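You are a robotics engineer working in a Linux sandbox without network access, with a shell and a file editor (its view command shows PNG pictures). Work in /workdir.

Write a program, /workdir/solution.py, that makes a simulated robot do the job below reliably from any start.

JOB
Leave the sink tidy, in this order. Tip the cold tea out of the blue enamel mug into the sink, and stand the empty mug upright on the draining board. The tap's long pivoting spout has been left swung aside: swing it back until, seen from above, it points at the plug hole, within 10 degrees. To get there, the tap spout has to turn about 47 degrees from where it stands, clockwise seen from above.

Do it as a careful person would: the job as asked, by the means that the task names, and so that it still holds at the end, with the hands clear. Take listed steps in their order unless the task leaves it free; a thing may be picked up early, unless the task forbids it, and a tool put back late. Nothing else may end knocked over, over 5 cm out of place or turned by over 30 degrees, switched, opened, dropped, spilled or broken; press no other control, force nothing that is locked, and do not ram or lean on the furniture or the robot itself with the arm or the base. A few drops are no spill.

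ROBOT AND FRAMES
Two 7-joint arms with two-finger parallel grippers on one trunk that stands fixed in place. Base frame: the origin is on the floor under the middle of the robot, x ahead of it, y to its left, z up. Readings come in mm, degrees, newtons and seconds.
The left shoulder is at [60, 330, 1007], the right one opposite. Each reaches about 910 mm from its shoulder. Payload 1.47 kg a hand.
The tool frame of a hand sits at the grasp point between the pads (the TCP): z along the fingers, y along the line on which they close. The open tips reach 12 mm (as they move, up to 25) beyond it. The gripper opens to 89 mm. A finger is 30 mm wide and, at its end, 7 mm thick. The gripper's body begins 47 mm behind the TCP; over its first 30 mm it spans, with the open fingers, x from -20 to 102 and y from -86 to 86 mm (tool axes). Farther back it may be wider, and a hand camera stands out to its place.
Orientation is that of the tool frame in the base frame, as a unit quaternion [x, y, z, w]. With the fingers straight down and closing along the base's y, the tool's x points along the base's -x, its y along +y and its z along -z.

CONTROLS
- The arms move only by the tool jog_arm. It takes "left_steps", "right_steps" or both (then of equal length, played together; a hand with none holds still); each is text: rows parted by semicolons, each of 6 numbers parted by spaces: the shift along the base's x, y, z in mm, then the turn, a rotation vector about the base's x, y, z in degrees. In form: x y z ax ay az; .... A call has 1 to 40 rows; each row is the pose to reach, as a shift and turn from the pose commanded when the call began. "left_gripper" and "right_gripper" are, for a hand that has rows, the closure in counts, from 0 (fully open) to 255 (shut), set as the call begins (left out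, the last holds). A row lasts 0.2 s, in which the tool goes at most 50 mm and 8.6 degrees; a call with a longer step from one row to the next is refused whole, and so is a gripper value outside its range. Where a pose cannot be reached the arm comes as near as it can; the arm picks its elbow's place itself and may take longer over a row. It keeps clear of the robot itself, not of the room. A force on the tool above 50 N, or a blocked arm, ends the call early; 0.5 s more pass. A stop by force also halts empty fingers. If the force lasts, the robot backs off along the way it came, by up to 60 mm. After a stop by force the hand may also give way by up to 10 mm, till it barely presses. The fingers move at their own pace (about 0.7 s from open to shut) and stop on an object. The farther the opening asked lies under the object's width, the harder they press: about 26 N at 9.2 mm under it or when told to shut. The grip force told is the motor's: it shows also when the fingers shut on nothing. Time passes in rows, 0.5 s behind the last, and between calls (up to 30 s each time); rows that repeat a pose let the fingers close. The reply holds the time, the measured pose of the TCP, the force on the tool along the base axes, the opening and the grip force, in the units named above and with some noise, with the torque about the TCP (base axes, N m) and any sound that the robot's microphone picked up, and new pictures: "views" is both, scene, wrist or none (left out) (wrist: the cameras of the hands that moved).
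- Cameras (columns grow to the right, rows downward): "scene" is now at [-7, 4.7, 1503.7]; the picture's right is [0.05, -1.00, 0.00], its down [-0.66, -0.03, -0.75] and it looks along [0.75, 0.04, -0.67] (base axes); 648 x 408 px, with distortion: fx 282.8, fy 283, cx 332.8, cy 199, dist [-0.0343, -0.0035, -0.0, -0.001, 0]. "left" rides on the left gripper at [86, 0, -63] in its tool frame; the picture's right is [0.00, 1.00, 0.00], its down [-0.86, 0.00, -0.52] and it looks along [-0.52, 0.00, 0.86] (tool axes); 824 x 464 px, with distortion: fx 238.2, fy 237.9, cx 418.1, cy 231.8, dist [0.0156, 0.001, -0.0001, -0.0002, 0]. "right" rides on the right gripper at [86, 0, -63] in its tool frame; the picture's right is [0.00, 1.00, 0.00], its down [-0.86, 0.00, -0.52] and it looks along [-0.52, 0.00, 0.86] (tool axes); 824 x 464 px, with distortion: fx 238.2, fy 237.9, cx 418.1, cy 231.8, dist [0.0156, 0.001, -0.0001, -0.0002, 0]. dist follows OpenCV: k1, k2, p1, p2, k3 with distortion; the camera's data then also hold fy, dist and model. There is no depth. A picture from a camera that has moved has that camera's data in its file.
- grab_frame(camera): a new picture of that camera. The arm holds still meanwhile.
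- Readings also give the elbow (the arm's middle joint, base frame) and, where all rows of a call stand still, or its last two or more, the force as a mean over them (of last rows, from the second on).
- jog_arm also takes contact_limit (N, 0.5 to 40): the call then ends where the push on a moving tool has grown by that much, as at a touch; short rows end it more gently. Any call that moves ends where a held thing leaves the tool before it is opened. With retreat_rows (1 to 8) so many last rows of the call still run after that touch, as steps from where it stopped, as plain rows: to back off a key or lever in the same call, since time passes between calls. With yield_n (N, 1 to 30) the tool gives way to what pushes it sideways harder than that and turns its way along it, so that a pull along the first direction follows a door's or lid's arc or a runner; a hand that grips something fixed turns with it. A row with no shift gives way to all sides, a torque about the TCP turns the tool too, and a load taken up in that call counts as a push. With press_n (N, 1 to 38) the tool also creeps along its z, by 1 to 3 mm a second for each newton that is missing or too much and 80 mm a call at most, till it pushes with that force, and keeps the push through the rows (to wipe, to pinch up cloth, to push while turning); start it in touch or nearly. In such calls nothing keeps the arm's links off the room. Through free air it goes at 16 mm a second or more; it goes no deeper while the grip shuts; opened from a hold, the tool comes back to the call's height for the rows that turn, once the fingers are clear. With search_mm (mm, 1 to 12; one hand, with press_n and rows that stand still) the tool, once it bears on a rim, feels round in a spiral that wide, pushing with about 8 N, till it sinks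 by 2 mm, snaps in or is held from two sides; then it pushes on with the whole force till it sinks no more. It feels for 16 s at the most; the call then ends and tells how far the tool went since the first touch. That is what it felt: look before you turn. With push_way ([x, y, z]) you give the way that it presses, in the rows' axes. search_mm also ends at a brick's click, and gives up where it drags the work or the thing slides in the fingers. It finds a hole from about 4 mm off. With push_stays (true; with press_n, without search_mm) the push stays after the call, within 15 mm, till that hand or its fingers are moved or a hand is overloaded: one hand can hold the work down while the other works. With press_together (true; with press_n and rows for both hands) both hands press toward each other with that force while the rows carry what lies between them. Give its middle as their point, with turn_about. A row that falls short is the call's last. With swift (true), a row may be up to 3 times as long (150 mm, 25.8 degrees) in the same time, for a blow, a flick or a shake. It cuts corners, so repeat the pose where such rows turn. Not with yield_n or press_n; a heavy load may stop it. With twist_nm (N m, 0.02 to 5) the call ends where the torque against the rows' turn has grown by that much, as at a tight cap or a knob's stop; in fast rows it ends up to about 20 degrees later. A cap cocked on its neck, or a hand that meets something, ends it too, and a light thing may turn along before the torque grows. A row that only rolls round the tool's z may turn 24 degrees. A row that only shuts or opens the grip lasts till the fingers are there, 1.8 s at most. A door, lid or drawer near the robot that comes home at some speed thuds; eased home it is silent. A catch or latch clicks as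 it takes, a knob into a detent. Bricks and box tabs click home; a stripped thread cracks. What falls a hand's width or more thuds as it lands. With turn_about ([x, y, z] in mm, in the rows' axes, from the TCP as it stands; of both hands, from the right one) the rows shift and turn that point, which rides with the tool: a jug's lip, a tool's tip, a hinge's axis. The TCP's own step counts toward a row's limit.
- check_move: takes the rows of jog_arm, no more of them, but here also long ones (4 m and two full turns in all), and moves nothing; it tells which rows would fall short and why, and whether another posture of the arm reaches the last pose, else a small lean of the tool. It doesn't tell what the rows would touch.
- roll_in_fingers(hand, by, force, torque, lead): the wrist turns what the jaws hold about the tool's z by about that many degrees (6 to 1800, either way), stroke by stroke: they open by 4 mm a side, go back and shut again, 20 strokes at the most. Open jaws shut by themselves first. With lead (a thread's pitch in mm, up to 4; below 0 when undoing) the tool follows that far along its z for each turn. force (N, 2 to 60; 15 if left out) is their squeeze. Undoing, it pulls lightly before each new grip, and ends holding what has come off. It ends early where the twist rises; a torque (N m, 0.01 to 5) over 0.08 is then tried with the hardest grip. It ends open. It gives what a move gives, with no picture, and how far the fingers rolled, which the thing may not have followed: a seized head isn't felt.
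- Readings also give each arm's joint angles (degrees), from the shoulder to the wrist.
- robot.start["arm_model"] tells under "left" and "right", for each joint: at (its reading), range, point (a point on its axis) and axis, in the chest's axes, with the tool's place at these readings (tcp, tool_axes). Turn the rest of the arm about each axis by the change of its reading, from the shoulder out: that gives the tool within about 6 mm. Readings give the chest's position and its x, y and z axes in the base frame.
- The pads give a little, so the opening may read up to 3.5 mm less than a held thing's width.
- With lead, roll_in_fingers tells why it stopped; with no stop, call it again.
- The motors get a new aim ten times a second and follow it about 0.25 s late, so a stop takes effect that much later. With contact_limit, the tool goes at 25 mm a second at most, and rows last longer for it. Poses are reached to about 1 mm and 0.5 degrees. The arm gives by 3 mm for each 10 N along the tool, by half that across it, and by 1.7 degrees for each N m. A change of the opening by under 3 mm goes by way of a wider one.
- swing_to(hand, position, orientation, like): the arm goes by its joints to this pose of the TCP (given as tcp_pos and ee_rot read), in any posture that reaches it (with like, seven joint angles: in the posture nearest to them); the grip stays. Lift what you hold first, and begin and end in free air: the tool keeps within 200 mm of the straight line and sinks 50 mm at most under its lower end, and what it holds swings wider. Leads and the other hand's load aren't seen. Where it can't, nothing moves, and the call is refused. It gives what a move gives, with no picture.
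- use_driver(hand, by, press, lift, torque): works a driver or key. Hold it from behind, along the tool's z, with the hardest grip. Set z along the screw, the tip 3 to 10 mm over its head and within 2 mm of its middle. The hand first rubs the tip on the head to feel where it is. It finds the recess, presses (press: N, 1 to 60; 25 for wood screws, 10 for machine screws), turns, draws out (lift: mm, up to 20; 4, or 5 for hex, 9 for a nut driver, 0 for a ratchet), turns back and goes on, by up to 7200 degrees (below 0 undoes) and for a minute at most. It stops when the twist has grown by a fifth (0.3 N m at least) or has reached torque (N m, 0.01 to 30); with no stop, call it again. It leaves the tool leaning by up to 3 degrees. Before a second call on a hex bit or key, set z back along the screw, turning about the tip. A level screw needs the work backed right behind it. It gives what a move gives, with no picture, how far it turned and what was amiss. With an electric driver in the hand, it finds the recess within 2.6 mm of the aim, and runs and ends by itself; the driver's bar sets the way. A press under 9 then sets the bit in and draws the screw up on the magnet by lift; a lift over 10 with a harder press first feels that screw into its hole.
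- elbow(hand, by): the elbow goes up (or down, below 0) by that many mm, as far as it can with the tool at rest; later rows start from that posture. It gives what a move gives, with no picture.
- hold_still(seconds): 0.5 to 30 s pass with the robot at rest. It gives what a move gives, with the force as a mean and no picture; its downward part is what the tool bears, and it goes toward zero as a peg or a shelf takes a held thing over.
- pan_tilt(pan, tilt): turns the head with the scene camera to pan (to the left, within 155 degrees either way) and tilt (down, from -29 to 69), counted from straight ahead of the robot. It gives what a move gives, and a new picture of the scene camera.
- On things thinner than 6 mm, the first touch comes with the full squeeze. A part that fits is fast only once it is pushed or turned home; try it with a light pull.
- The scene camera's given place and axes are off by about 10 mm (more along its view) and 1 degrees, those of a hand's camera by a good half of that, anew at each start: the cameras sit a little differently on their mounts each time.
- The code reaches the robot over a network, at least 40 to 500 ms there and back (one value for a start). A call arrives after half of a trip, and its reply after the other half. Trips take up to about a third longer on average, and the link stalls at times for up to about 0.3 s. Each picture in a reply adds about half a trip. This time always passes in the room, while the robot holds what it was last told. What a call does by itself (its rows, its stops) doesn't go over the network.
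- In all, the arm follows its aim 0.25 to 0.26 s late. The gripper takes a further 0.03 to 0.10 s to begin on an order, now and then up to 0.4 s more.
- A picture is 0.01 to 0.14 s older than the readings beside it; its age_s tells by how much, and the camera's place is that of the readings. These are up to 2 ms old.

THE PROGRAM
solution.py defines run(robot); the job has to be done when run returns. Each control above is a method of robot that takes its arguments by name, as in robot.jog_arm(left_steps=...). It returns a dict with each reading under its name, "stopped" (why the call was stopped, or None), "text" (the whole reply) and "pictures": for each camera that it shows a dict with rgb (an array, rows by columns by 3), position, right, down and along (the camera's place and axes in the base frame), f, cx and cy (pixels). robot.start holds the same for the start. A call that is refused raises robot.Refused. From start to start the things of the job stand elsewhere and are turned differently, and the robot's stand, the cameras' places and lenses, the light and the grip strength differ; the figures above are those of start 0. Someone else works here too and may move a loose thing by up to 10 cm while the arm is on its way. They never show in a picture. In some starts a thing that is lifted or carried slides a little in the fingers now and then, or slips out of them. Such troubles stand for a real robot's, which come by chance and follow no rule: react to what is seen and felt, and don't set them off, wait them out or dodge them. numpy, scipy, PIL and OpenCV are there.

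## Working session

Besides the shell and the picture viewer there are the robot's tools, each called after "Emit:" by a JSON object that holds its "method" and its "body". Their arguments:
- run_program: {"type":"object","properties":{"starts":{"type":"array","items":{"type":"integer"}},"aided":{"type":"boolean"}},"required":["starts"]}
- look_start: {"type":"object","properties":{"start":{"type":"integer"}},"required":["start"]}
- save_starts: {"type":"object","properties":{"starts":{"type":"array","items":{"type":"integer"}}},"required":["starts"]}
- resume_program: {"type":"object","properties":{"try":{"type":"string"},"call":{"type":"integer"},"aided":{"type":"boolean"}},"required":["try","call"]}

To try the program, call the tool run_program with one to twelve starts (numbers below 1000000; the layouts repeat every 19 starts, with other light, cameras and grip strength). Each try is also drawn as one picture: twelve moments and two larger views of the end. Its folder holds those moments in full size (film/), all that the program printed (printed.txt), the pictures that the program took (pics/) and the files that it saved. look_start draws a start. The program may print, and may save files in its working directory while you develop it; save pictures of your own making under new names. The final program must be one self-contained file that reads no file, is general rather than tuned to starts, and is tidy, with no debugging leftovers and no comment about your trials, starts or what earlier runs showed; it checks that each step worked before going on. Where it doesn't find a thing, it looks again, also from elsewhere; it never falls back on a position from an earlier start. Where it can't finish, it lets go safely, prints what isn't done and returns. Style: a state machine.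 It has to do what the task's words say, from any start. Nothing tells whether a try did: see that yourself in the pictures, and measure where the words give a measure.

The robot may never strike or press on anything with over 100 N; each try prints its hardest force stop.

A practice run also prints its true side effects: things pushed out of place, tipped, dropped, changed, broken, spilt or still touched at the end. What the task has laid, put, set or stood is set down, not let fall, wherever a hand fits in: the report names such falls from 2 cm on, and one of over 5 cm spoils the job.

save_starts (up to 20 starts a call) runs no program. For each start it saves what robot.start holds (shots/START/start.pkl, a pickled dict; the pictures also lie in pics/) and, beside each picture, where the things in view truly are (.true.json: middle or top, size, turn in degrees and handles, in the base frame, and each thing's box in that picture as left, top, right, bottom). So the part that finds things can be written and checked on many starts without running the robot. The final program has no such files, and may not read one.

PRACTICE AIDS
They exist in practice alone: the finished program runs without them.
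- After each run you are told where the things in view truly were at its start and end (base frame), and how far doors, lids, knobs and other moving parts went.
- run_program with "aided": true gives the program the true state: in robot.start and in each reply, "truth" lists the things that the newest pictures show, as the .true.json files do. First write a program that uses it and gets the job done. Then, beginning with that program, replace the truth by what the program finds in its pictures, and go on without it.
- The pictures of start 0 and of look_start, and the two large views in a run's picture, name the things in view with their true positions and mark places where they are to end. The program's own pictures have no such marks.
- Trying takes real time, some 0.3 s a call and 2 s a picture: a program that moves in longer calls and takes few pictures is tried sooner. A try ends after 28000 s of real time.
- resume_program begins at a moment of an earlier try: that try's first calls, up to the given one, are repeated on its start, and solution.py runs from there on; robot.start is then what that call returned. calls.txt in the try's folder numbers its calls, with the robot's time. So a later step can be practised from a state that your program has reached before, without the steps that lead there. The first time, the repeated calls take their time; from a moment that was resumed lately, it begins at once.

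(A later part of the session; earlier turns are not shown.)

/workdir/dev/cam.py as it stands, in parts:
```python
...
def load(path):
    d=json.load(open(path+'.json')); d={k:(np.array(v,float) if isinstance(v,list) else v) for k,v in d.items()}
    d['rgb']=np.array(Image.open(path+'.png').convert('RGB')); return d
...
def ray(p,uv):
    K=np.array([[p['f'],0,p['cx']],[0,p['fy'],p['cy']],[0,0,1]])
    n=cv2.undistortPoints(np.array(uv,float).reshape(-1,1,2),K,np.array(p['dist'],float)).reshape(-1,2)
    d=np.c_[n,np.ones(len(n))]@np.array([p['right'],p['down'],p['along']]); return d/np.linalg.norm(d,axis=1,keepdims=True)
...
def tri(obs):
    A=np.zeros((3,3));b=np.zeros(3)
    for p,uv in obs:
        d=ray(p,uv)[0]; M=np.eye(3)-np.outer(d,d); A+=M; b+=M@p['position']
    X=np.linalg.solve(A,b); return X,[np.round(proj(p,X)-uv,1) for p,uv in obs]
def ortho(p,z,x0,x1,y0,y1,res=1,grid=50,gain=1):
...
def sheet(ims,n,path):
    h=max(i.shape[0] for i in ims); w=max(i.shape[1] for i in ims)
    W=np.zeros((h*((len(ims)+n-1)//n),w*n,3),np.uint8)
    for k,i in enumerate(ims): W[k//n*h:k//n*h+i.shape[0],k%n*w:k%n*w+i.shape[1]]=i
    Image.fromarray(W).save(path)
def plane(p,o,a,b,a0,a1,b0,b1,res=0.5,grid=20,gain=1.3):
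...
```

View /tmp/b.png

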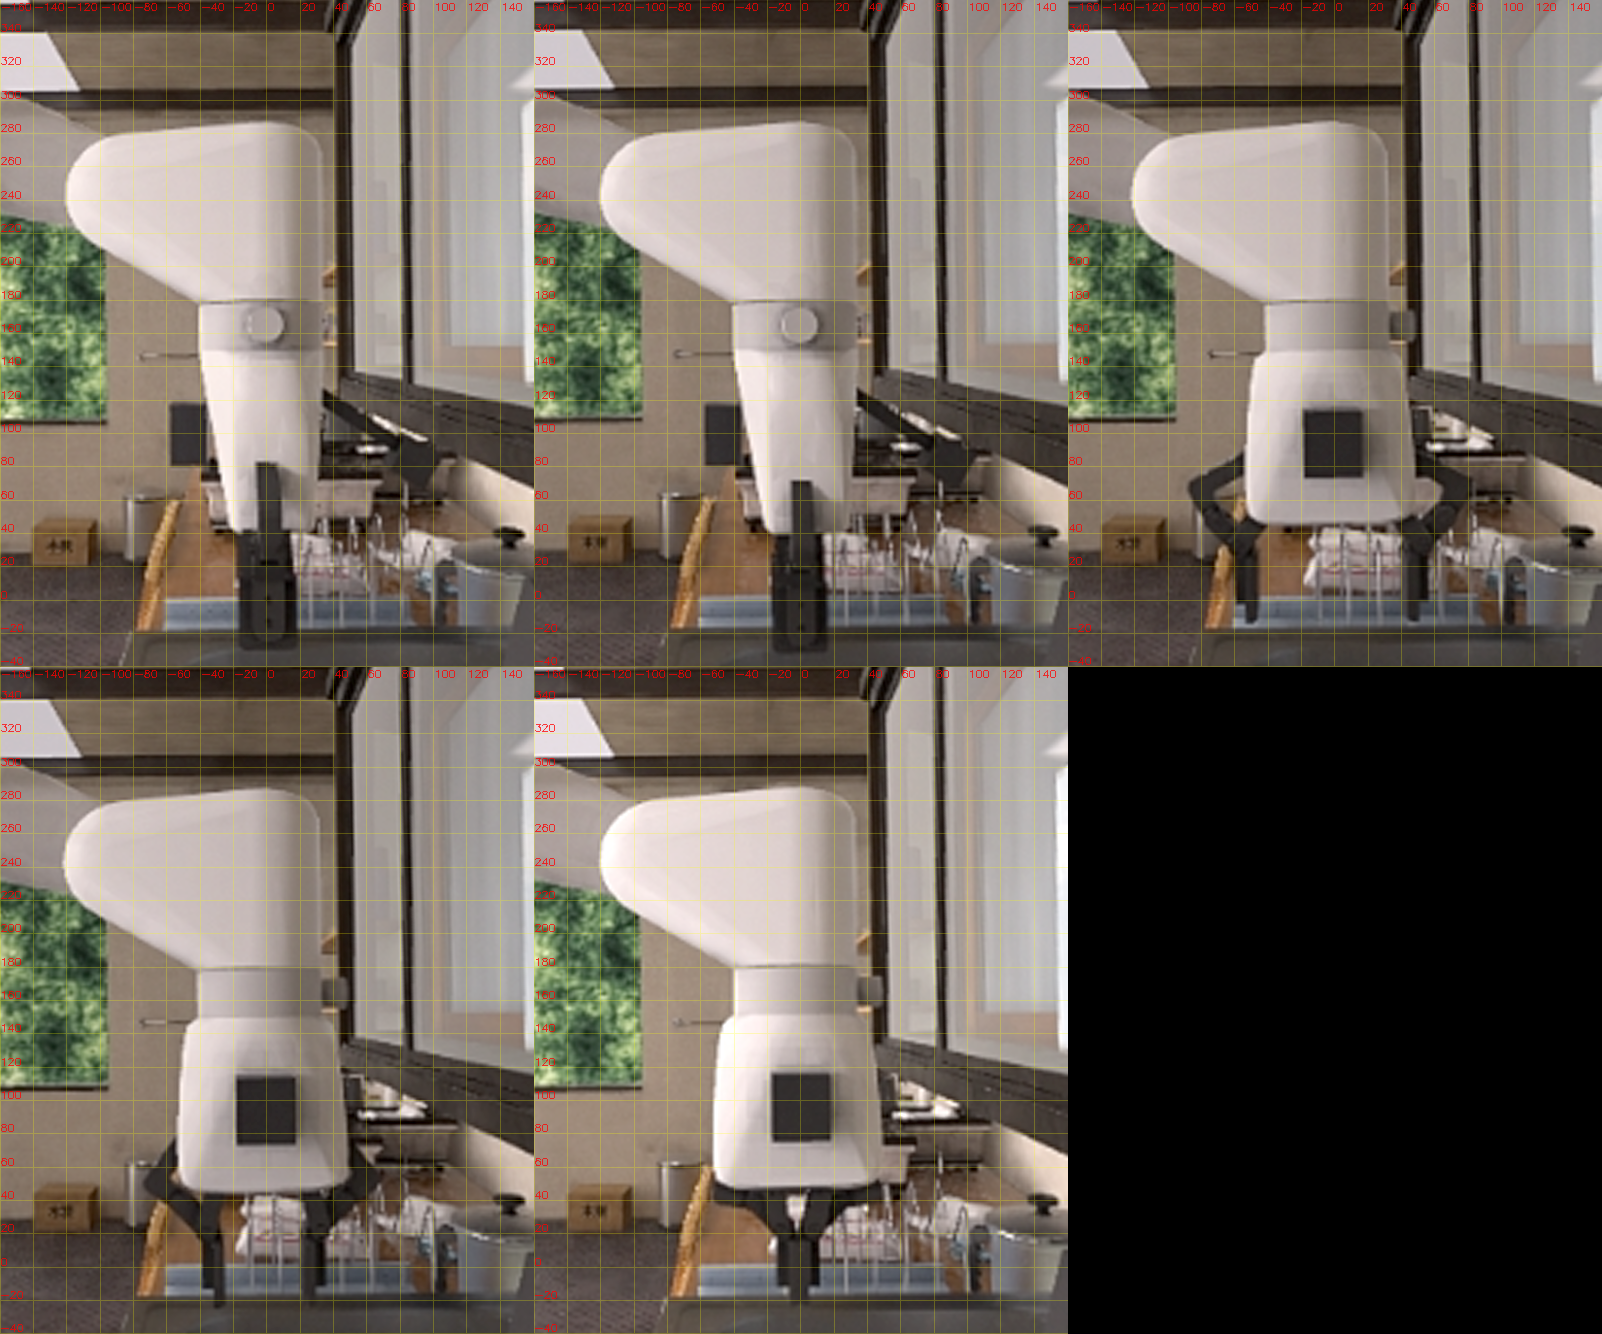

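View /tmp/a.png

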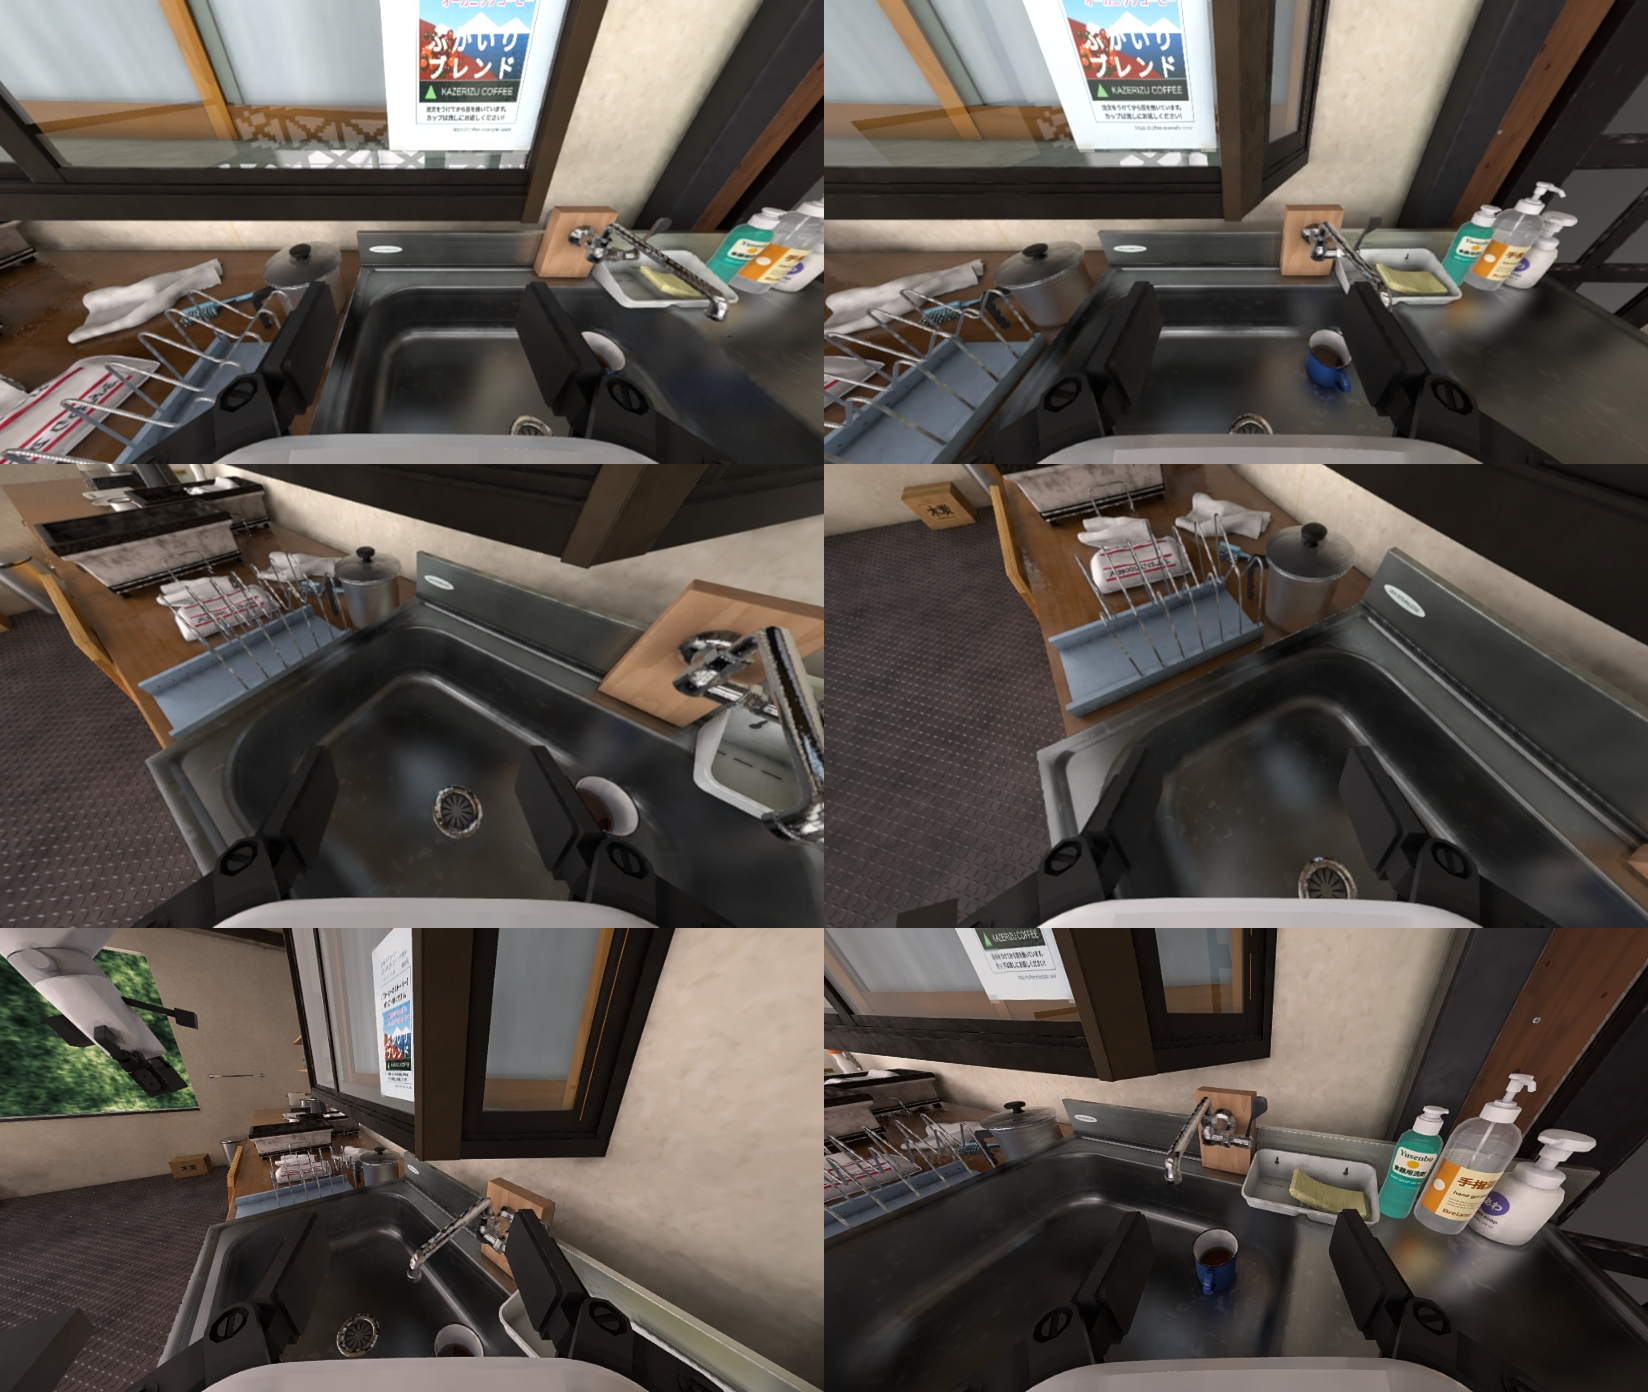

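```bash
cd /workdir/dev; cat > calib.py <<'EOF'
from cam import *
import glob,pickle
from scipy.optimize import least_squares
from scipy.spatial.transform import Rotation as Rot
def fix(p,c):
    R=np.array([p['right'],p['down'],p['along']]); q=dict(p)
    q['position']=p['position']+c[:3]@R; R2=Rot.from_rotvec(np.radians(c[3:])).as_matrix()@R
    q['right'],q['down'],q['along']=R2; return q
if __name__=='__main__':
  out={}
  for h in ['left','right']:
    fs=sorted(f[:-4] for r in ['002','003','004'] for f in glob.glob(f'../runs/{r}_start0/pics/*_{h}.png'))
    P=[]
    for f in fs:
        p=load(f)
        if all(np.linalg.norm(p['position']-q['position'])>20 for q in P): P.append(p)
    sift=cv2.SIFT_create(3000); m=np.full((464,824),255,np.uint8); m[275:,130:720]=0
    F=[sift.detectAndCompute(cv2.cvtColor(p['rgb'],cv2.COLOR_RGB2GRAY),m) for p in P]
    def epi(a,b,ua,ub):
        da=ray(a,ua); db=ray(b,ub); t=b['position']-a['position']; t=t/np.linalg.norm(t)
        na=np.cross(t,da); nb=np.cross(t,db)
        return (na*db).sum(1)/np.sqrt((na**2).sum(1)+(nb**2).sum(1))*238
    M=[]
    for i in range(len(P)):
        for j in range(i):
            if F[i][1] is None or F[j][1] is None or len(F[j][1])<3: continue
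            g=[a for a,b in cv2.BFMatcher().knnMatch(F[i][1],F[j][1],2) if a.distance<.7*b.distance]
            if len(g)<6: continue
            ua=np.array([F[i][0][a.queryIdx].pt for a in g]); ub=np.array([F[j][0][a.trainIdx].pt for a in g])
            k=abs(epi(P[i],P[j],ua,ub))<10
            if k.sum()>=6: M.append((i,j,ua[k],ub[k]))
    f=lambda c:np.concatenate([epi(fix(P[i],c),fix(P[j],c),a,b) for i,j,a,b in M])
    r=least_squares(f,np.zeros(6),loss='cauchy',f_scale=.5,diff_step=None)
    print(h,len(P),len(M),len(r.fun),r.x.round(2),np.median(abs(f(np.zeros(6)))),np.median(abs(r.fun))); out[h]=r.x
  pickle.dump(out,open('cal0.pkl','wb'))
EOF
python3 calib.py
cat > m1.py <<'EOF'
from calib import *
C=pickle.load(open('cal0.pkl','rb'))
def P(r,n): return fix(load(f'../runs/{r}_start0/pics/'+n),C[n.split('_')[1]])
EOF
python3 -c "
from m1 import *
np.set_printoptions(precision=1,suppress=True)
T=lambda name,*o:print(name,*tri([(P(r,n),np.array(uv)) for r,n,uv in o]))
T('window corner',('003','053_left',(222,132)),('003','055_left',(242,153)),('003','058_left',(308,173)),('004','024_right',(290,153)))
T('window wall corner',('004','024_right',(446,130)),('004','023_right',(608,229)),('004','017_left',(484,162)))
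T('plug',('003','004_left',(442,186)),('003','008_left',(422,246)),('003','058_left',(429,306)),('004','018_left',(457,346)),('004','020_left',(503,419)))
T('block TL front',('003','053_left',(345,77)),('003','055_left',(385,97)),('003','058_left',(347,63)))
T('block TR front',('003','053_left',(446,77)),('003','055_left',(498,107)),('003','058_left',(447,19)))
T('block BL front',('003','053_left',(371,160)),('003','055_left',(397,180)),('003','058_left',(383,154)))
T('sink FL corner',('003','004_left',(256,316)),('004','018_left',(146,297)),('004','020_left',(213,287)))
T('splash TL',('004','016_left',(358,232)),('004','018_left',(416,87)),('004','020_left',(566,84)))
T('pot knob',('004','016_left',(300,250)),('004','018_left',(365,88)),('004','020_left',(491,69)))
T('rack wire',('004','016_left',(195,291)),('004','018_left',(262,93)),('004','020_left',(366,55)))
"
python3 -c "
from m1 import *
ims=[ortho(P('003','004_left'),800,330,980,-150,620,gain=1.6),ortho(P('004','027_right'),797,330,980,-560,210,gain=1.6),ortho(P('003','053_left'),797,330,980,-250,520,gain=1.6),ortho(P('003','004_left'),640,330,980,-150,620,gain=1.6)]
sheet(ims,2,'/tmp/a.png')
d=np.array([np.cos(np.radians(192.9)),np.sin(np.radians(192.9)),0])
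sheet([plane(P(*k),[828,61,0],d,[0,0,1],-80,240,860,1010) for k in [('003','058_left'),('004','016_left'),('002','010_left'),('002','014_right'),('003','037_left'),('004','023_right')]]+[plane(P(*k),[828,61,962],d,[d[1],-d[0],0],-80,240,-75,75) for k in [('003','053_left'),('003','055_left')]],2,'/tmp/b.png')
"
```

```text
left 19 41 656 [-3.26 -0.19 -5.68  0.49  0.33 -0.03] 0.9522004419635083 0.2869558264246662
right 12 13 190 [-1.2  -2.08 -7.98  0.46 -0.52 -0.71] 0.9212571213758523 0.2816650329951059
window corner [794.6 212.9 995.1] [array([1.1, 1.9]), array([-3.6,  0.8]), array([-1.8, -8. ]), array([-1.,  2.])]
window wall corner [1126.2   26.1  998.1] [array([ 1.3, -1. ]), array([-1.2, -0.4]), array([-0.5,  1. ])]
plug [621.7 197.4 626.8] [array([-0.5, -1.1]), array([-0.8, -1. ]), array([-0.4, -0.7]), array([-1.1, -0. ]), array([-1. ,  5.1])]
block TL front [904.4 120.7 954.4] [array([ 0. , -2.3]), array([-0.6, -0.1]), array([1.4, 2.3])]
block TR front [890.8   2.3 966.2] [array([-0.4, -1.6]), array([-0.3,  9. ]), array([-3.1, -6.1])]
block BL front [879.9 117.1 805.4] [array([ 0.5, -0.6]), array([-0.5,  0.1]), array([0.2, 0.4])]
sink FL corner [358.7 548.8 796.2] [array([-0.8,  0.3]), array([-0.4, -0. ]), array([1.1, 0.8])]
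splash TL [917.  542.7 901.4] [array([-0.2,  0.7]), array([ 0.1, -0.6]), array([ 0.6, -0.1])]
pot knob [876.3 661.4 881.3] [array([0.4, 0.4]), array([0.6, 0.1]), array([-0.8, -1.1])]
rack wire [683.  713.7 929.5] [array([-2.1, 14.7]), array([ 1.1, -8.6]), array([ 2.5, -2.8])]
```

View /tmp/a.png

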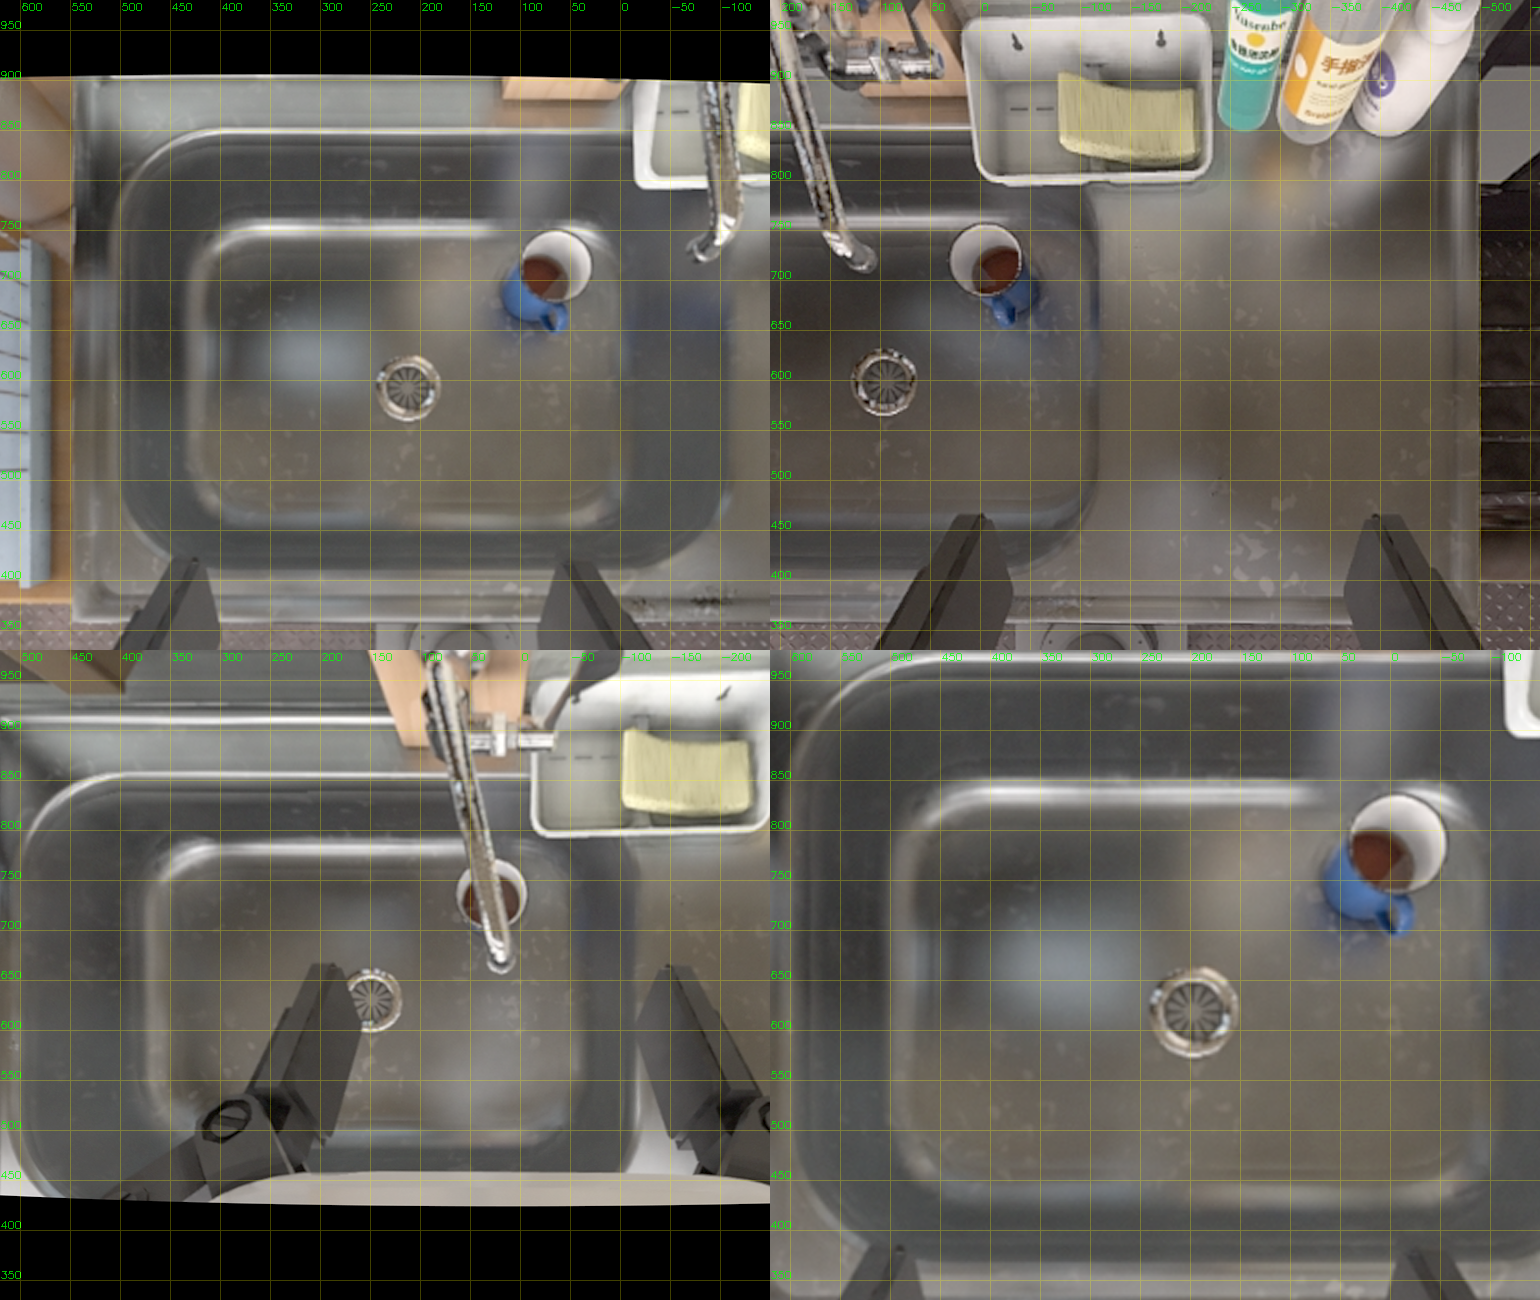

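View /tmp/b.png

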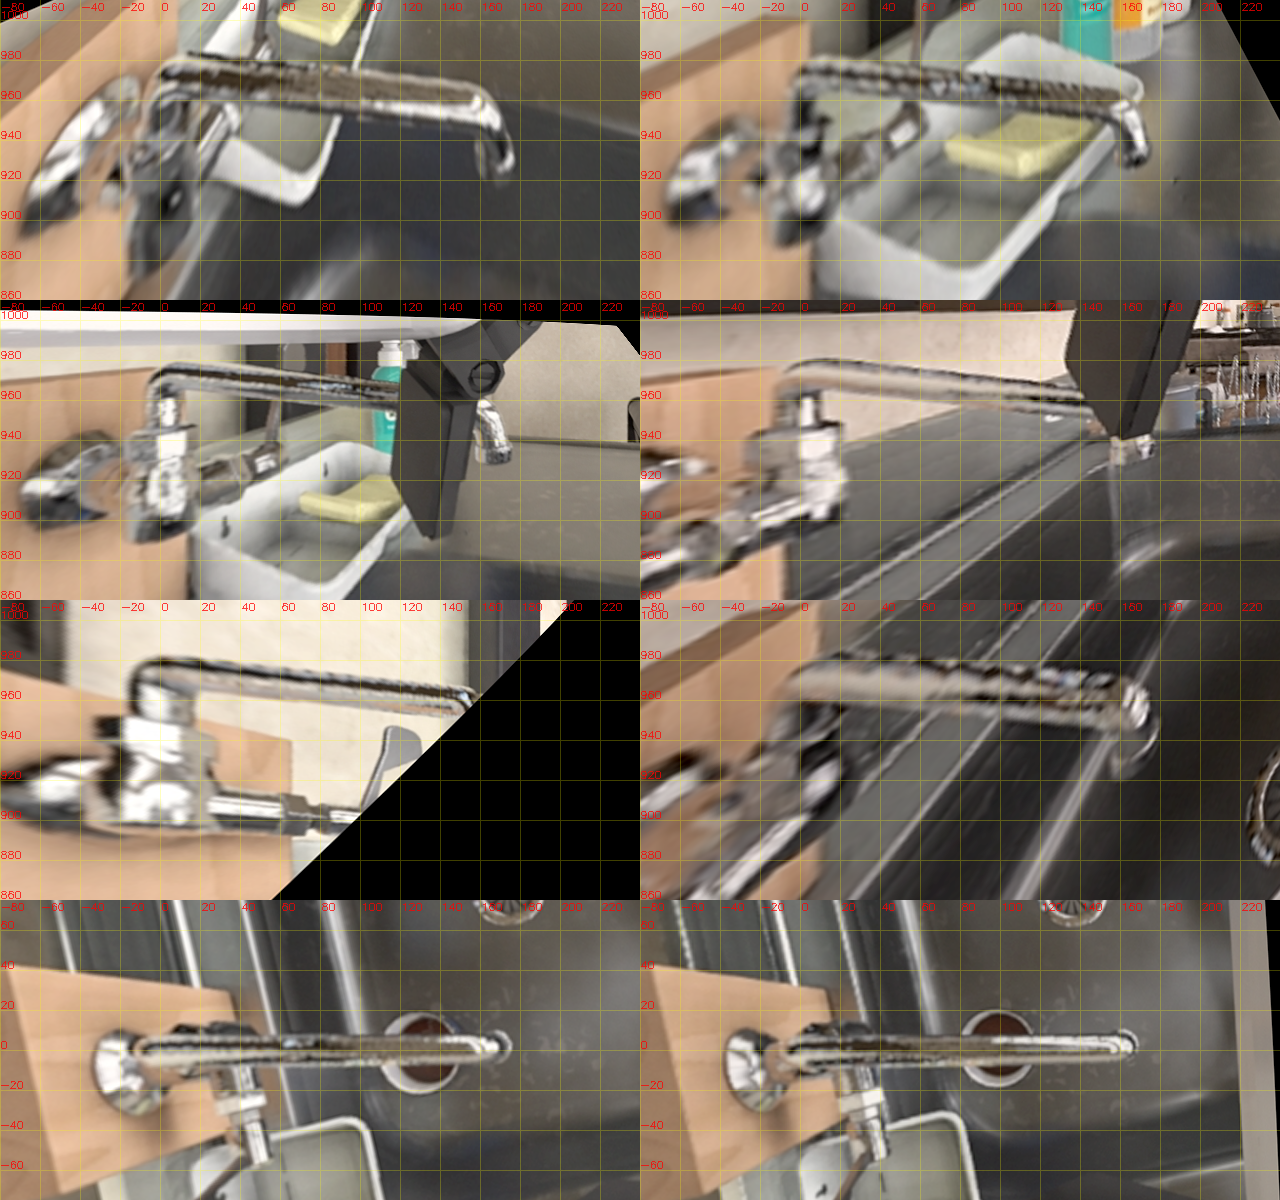

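```bash
cd /workdir/dev; python3 -c "
from m1 import *
d=np.array([np.cos(np.radians(-168)),np.sin(np.radians(-168)),0])
ims=[plane(P(*k),[737,24,640],d,[0,0,1],-70,100,-30,110,res=.3,grid=10,gain=1.6) for k in [('002','006_left'),('002','005_left'),('003','094_right')]]
ims+=[plane(P(*k),[737,24,z],d,[-d[1],d[0],0],-70,100,-70,70,res=.3,grid=10,gain=1.6) for k,z in [(('003','008_left'),720),(('002','011_left'),720),(('003','073_right'),720),(('003','008_left'),680),(('002','011_left'),680),(('003','058_left'),680)]]
sheet(ims,3,'/tmp/b.png')
"
```

```text
(no output)
```

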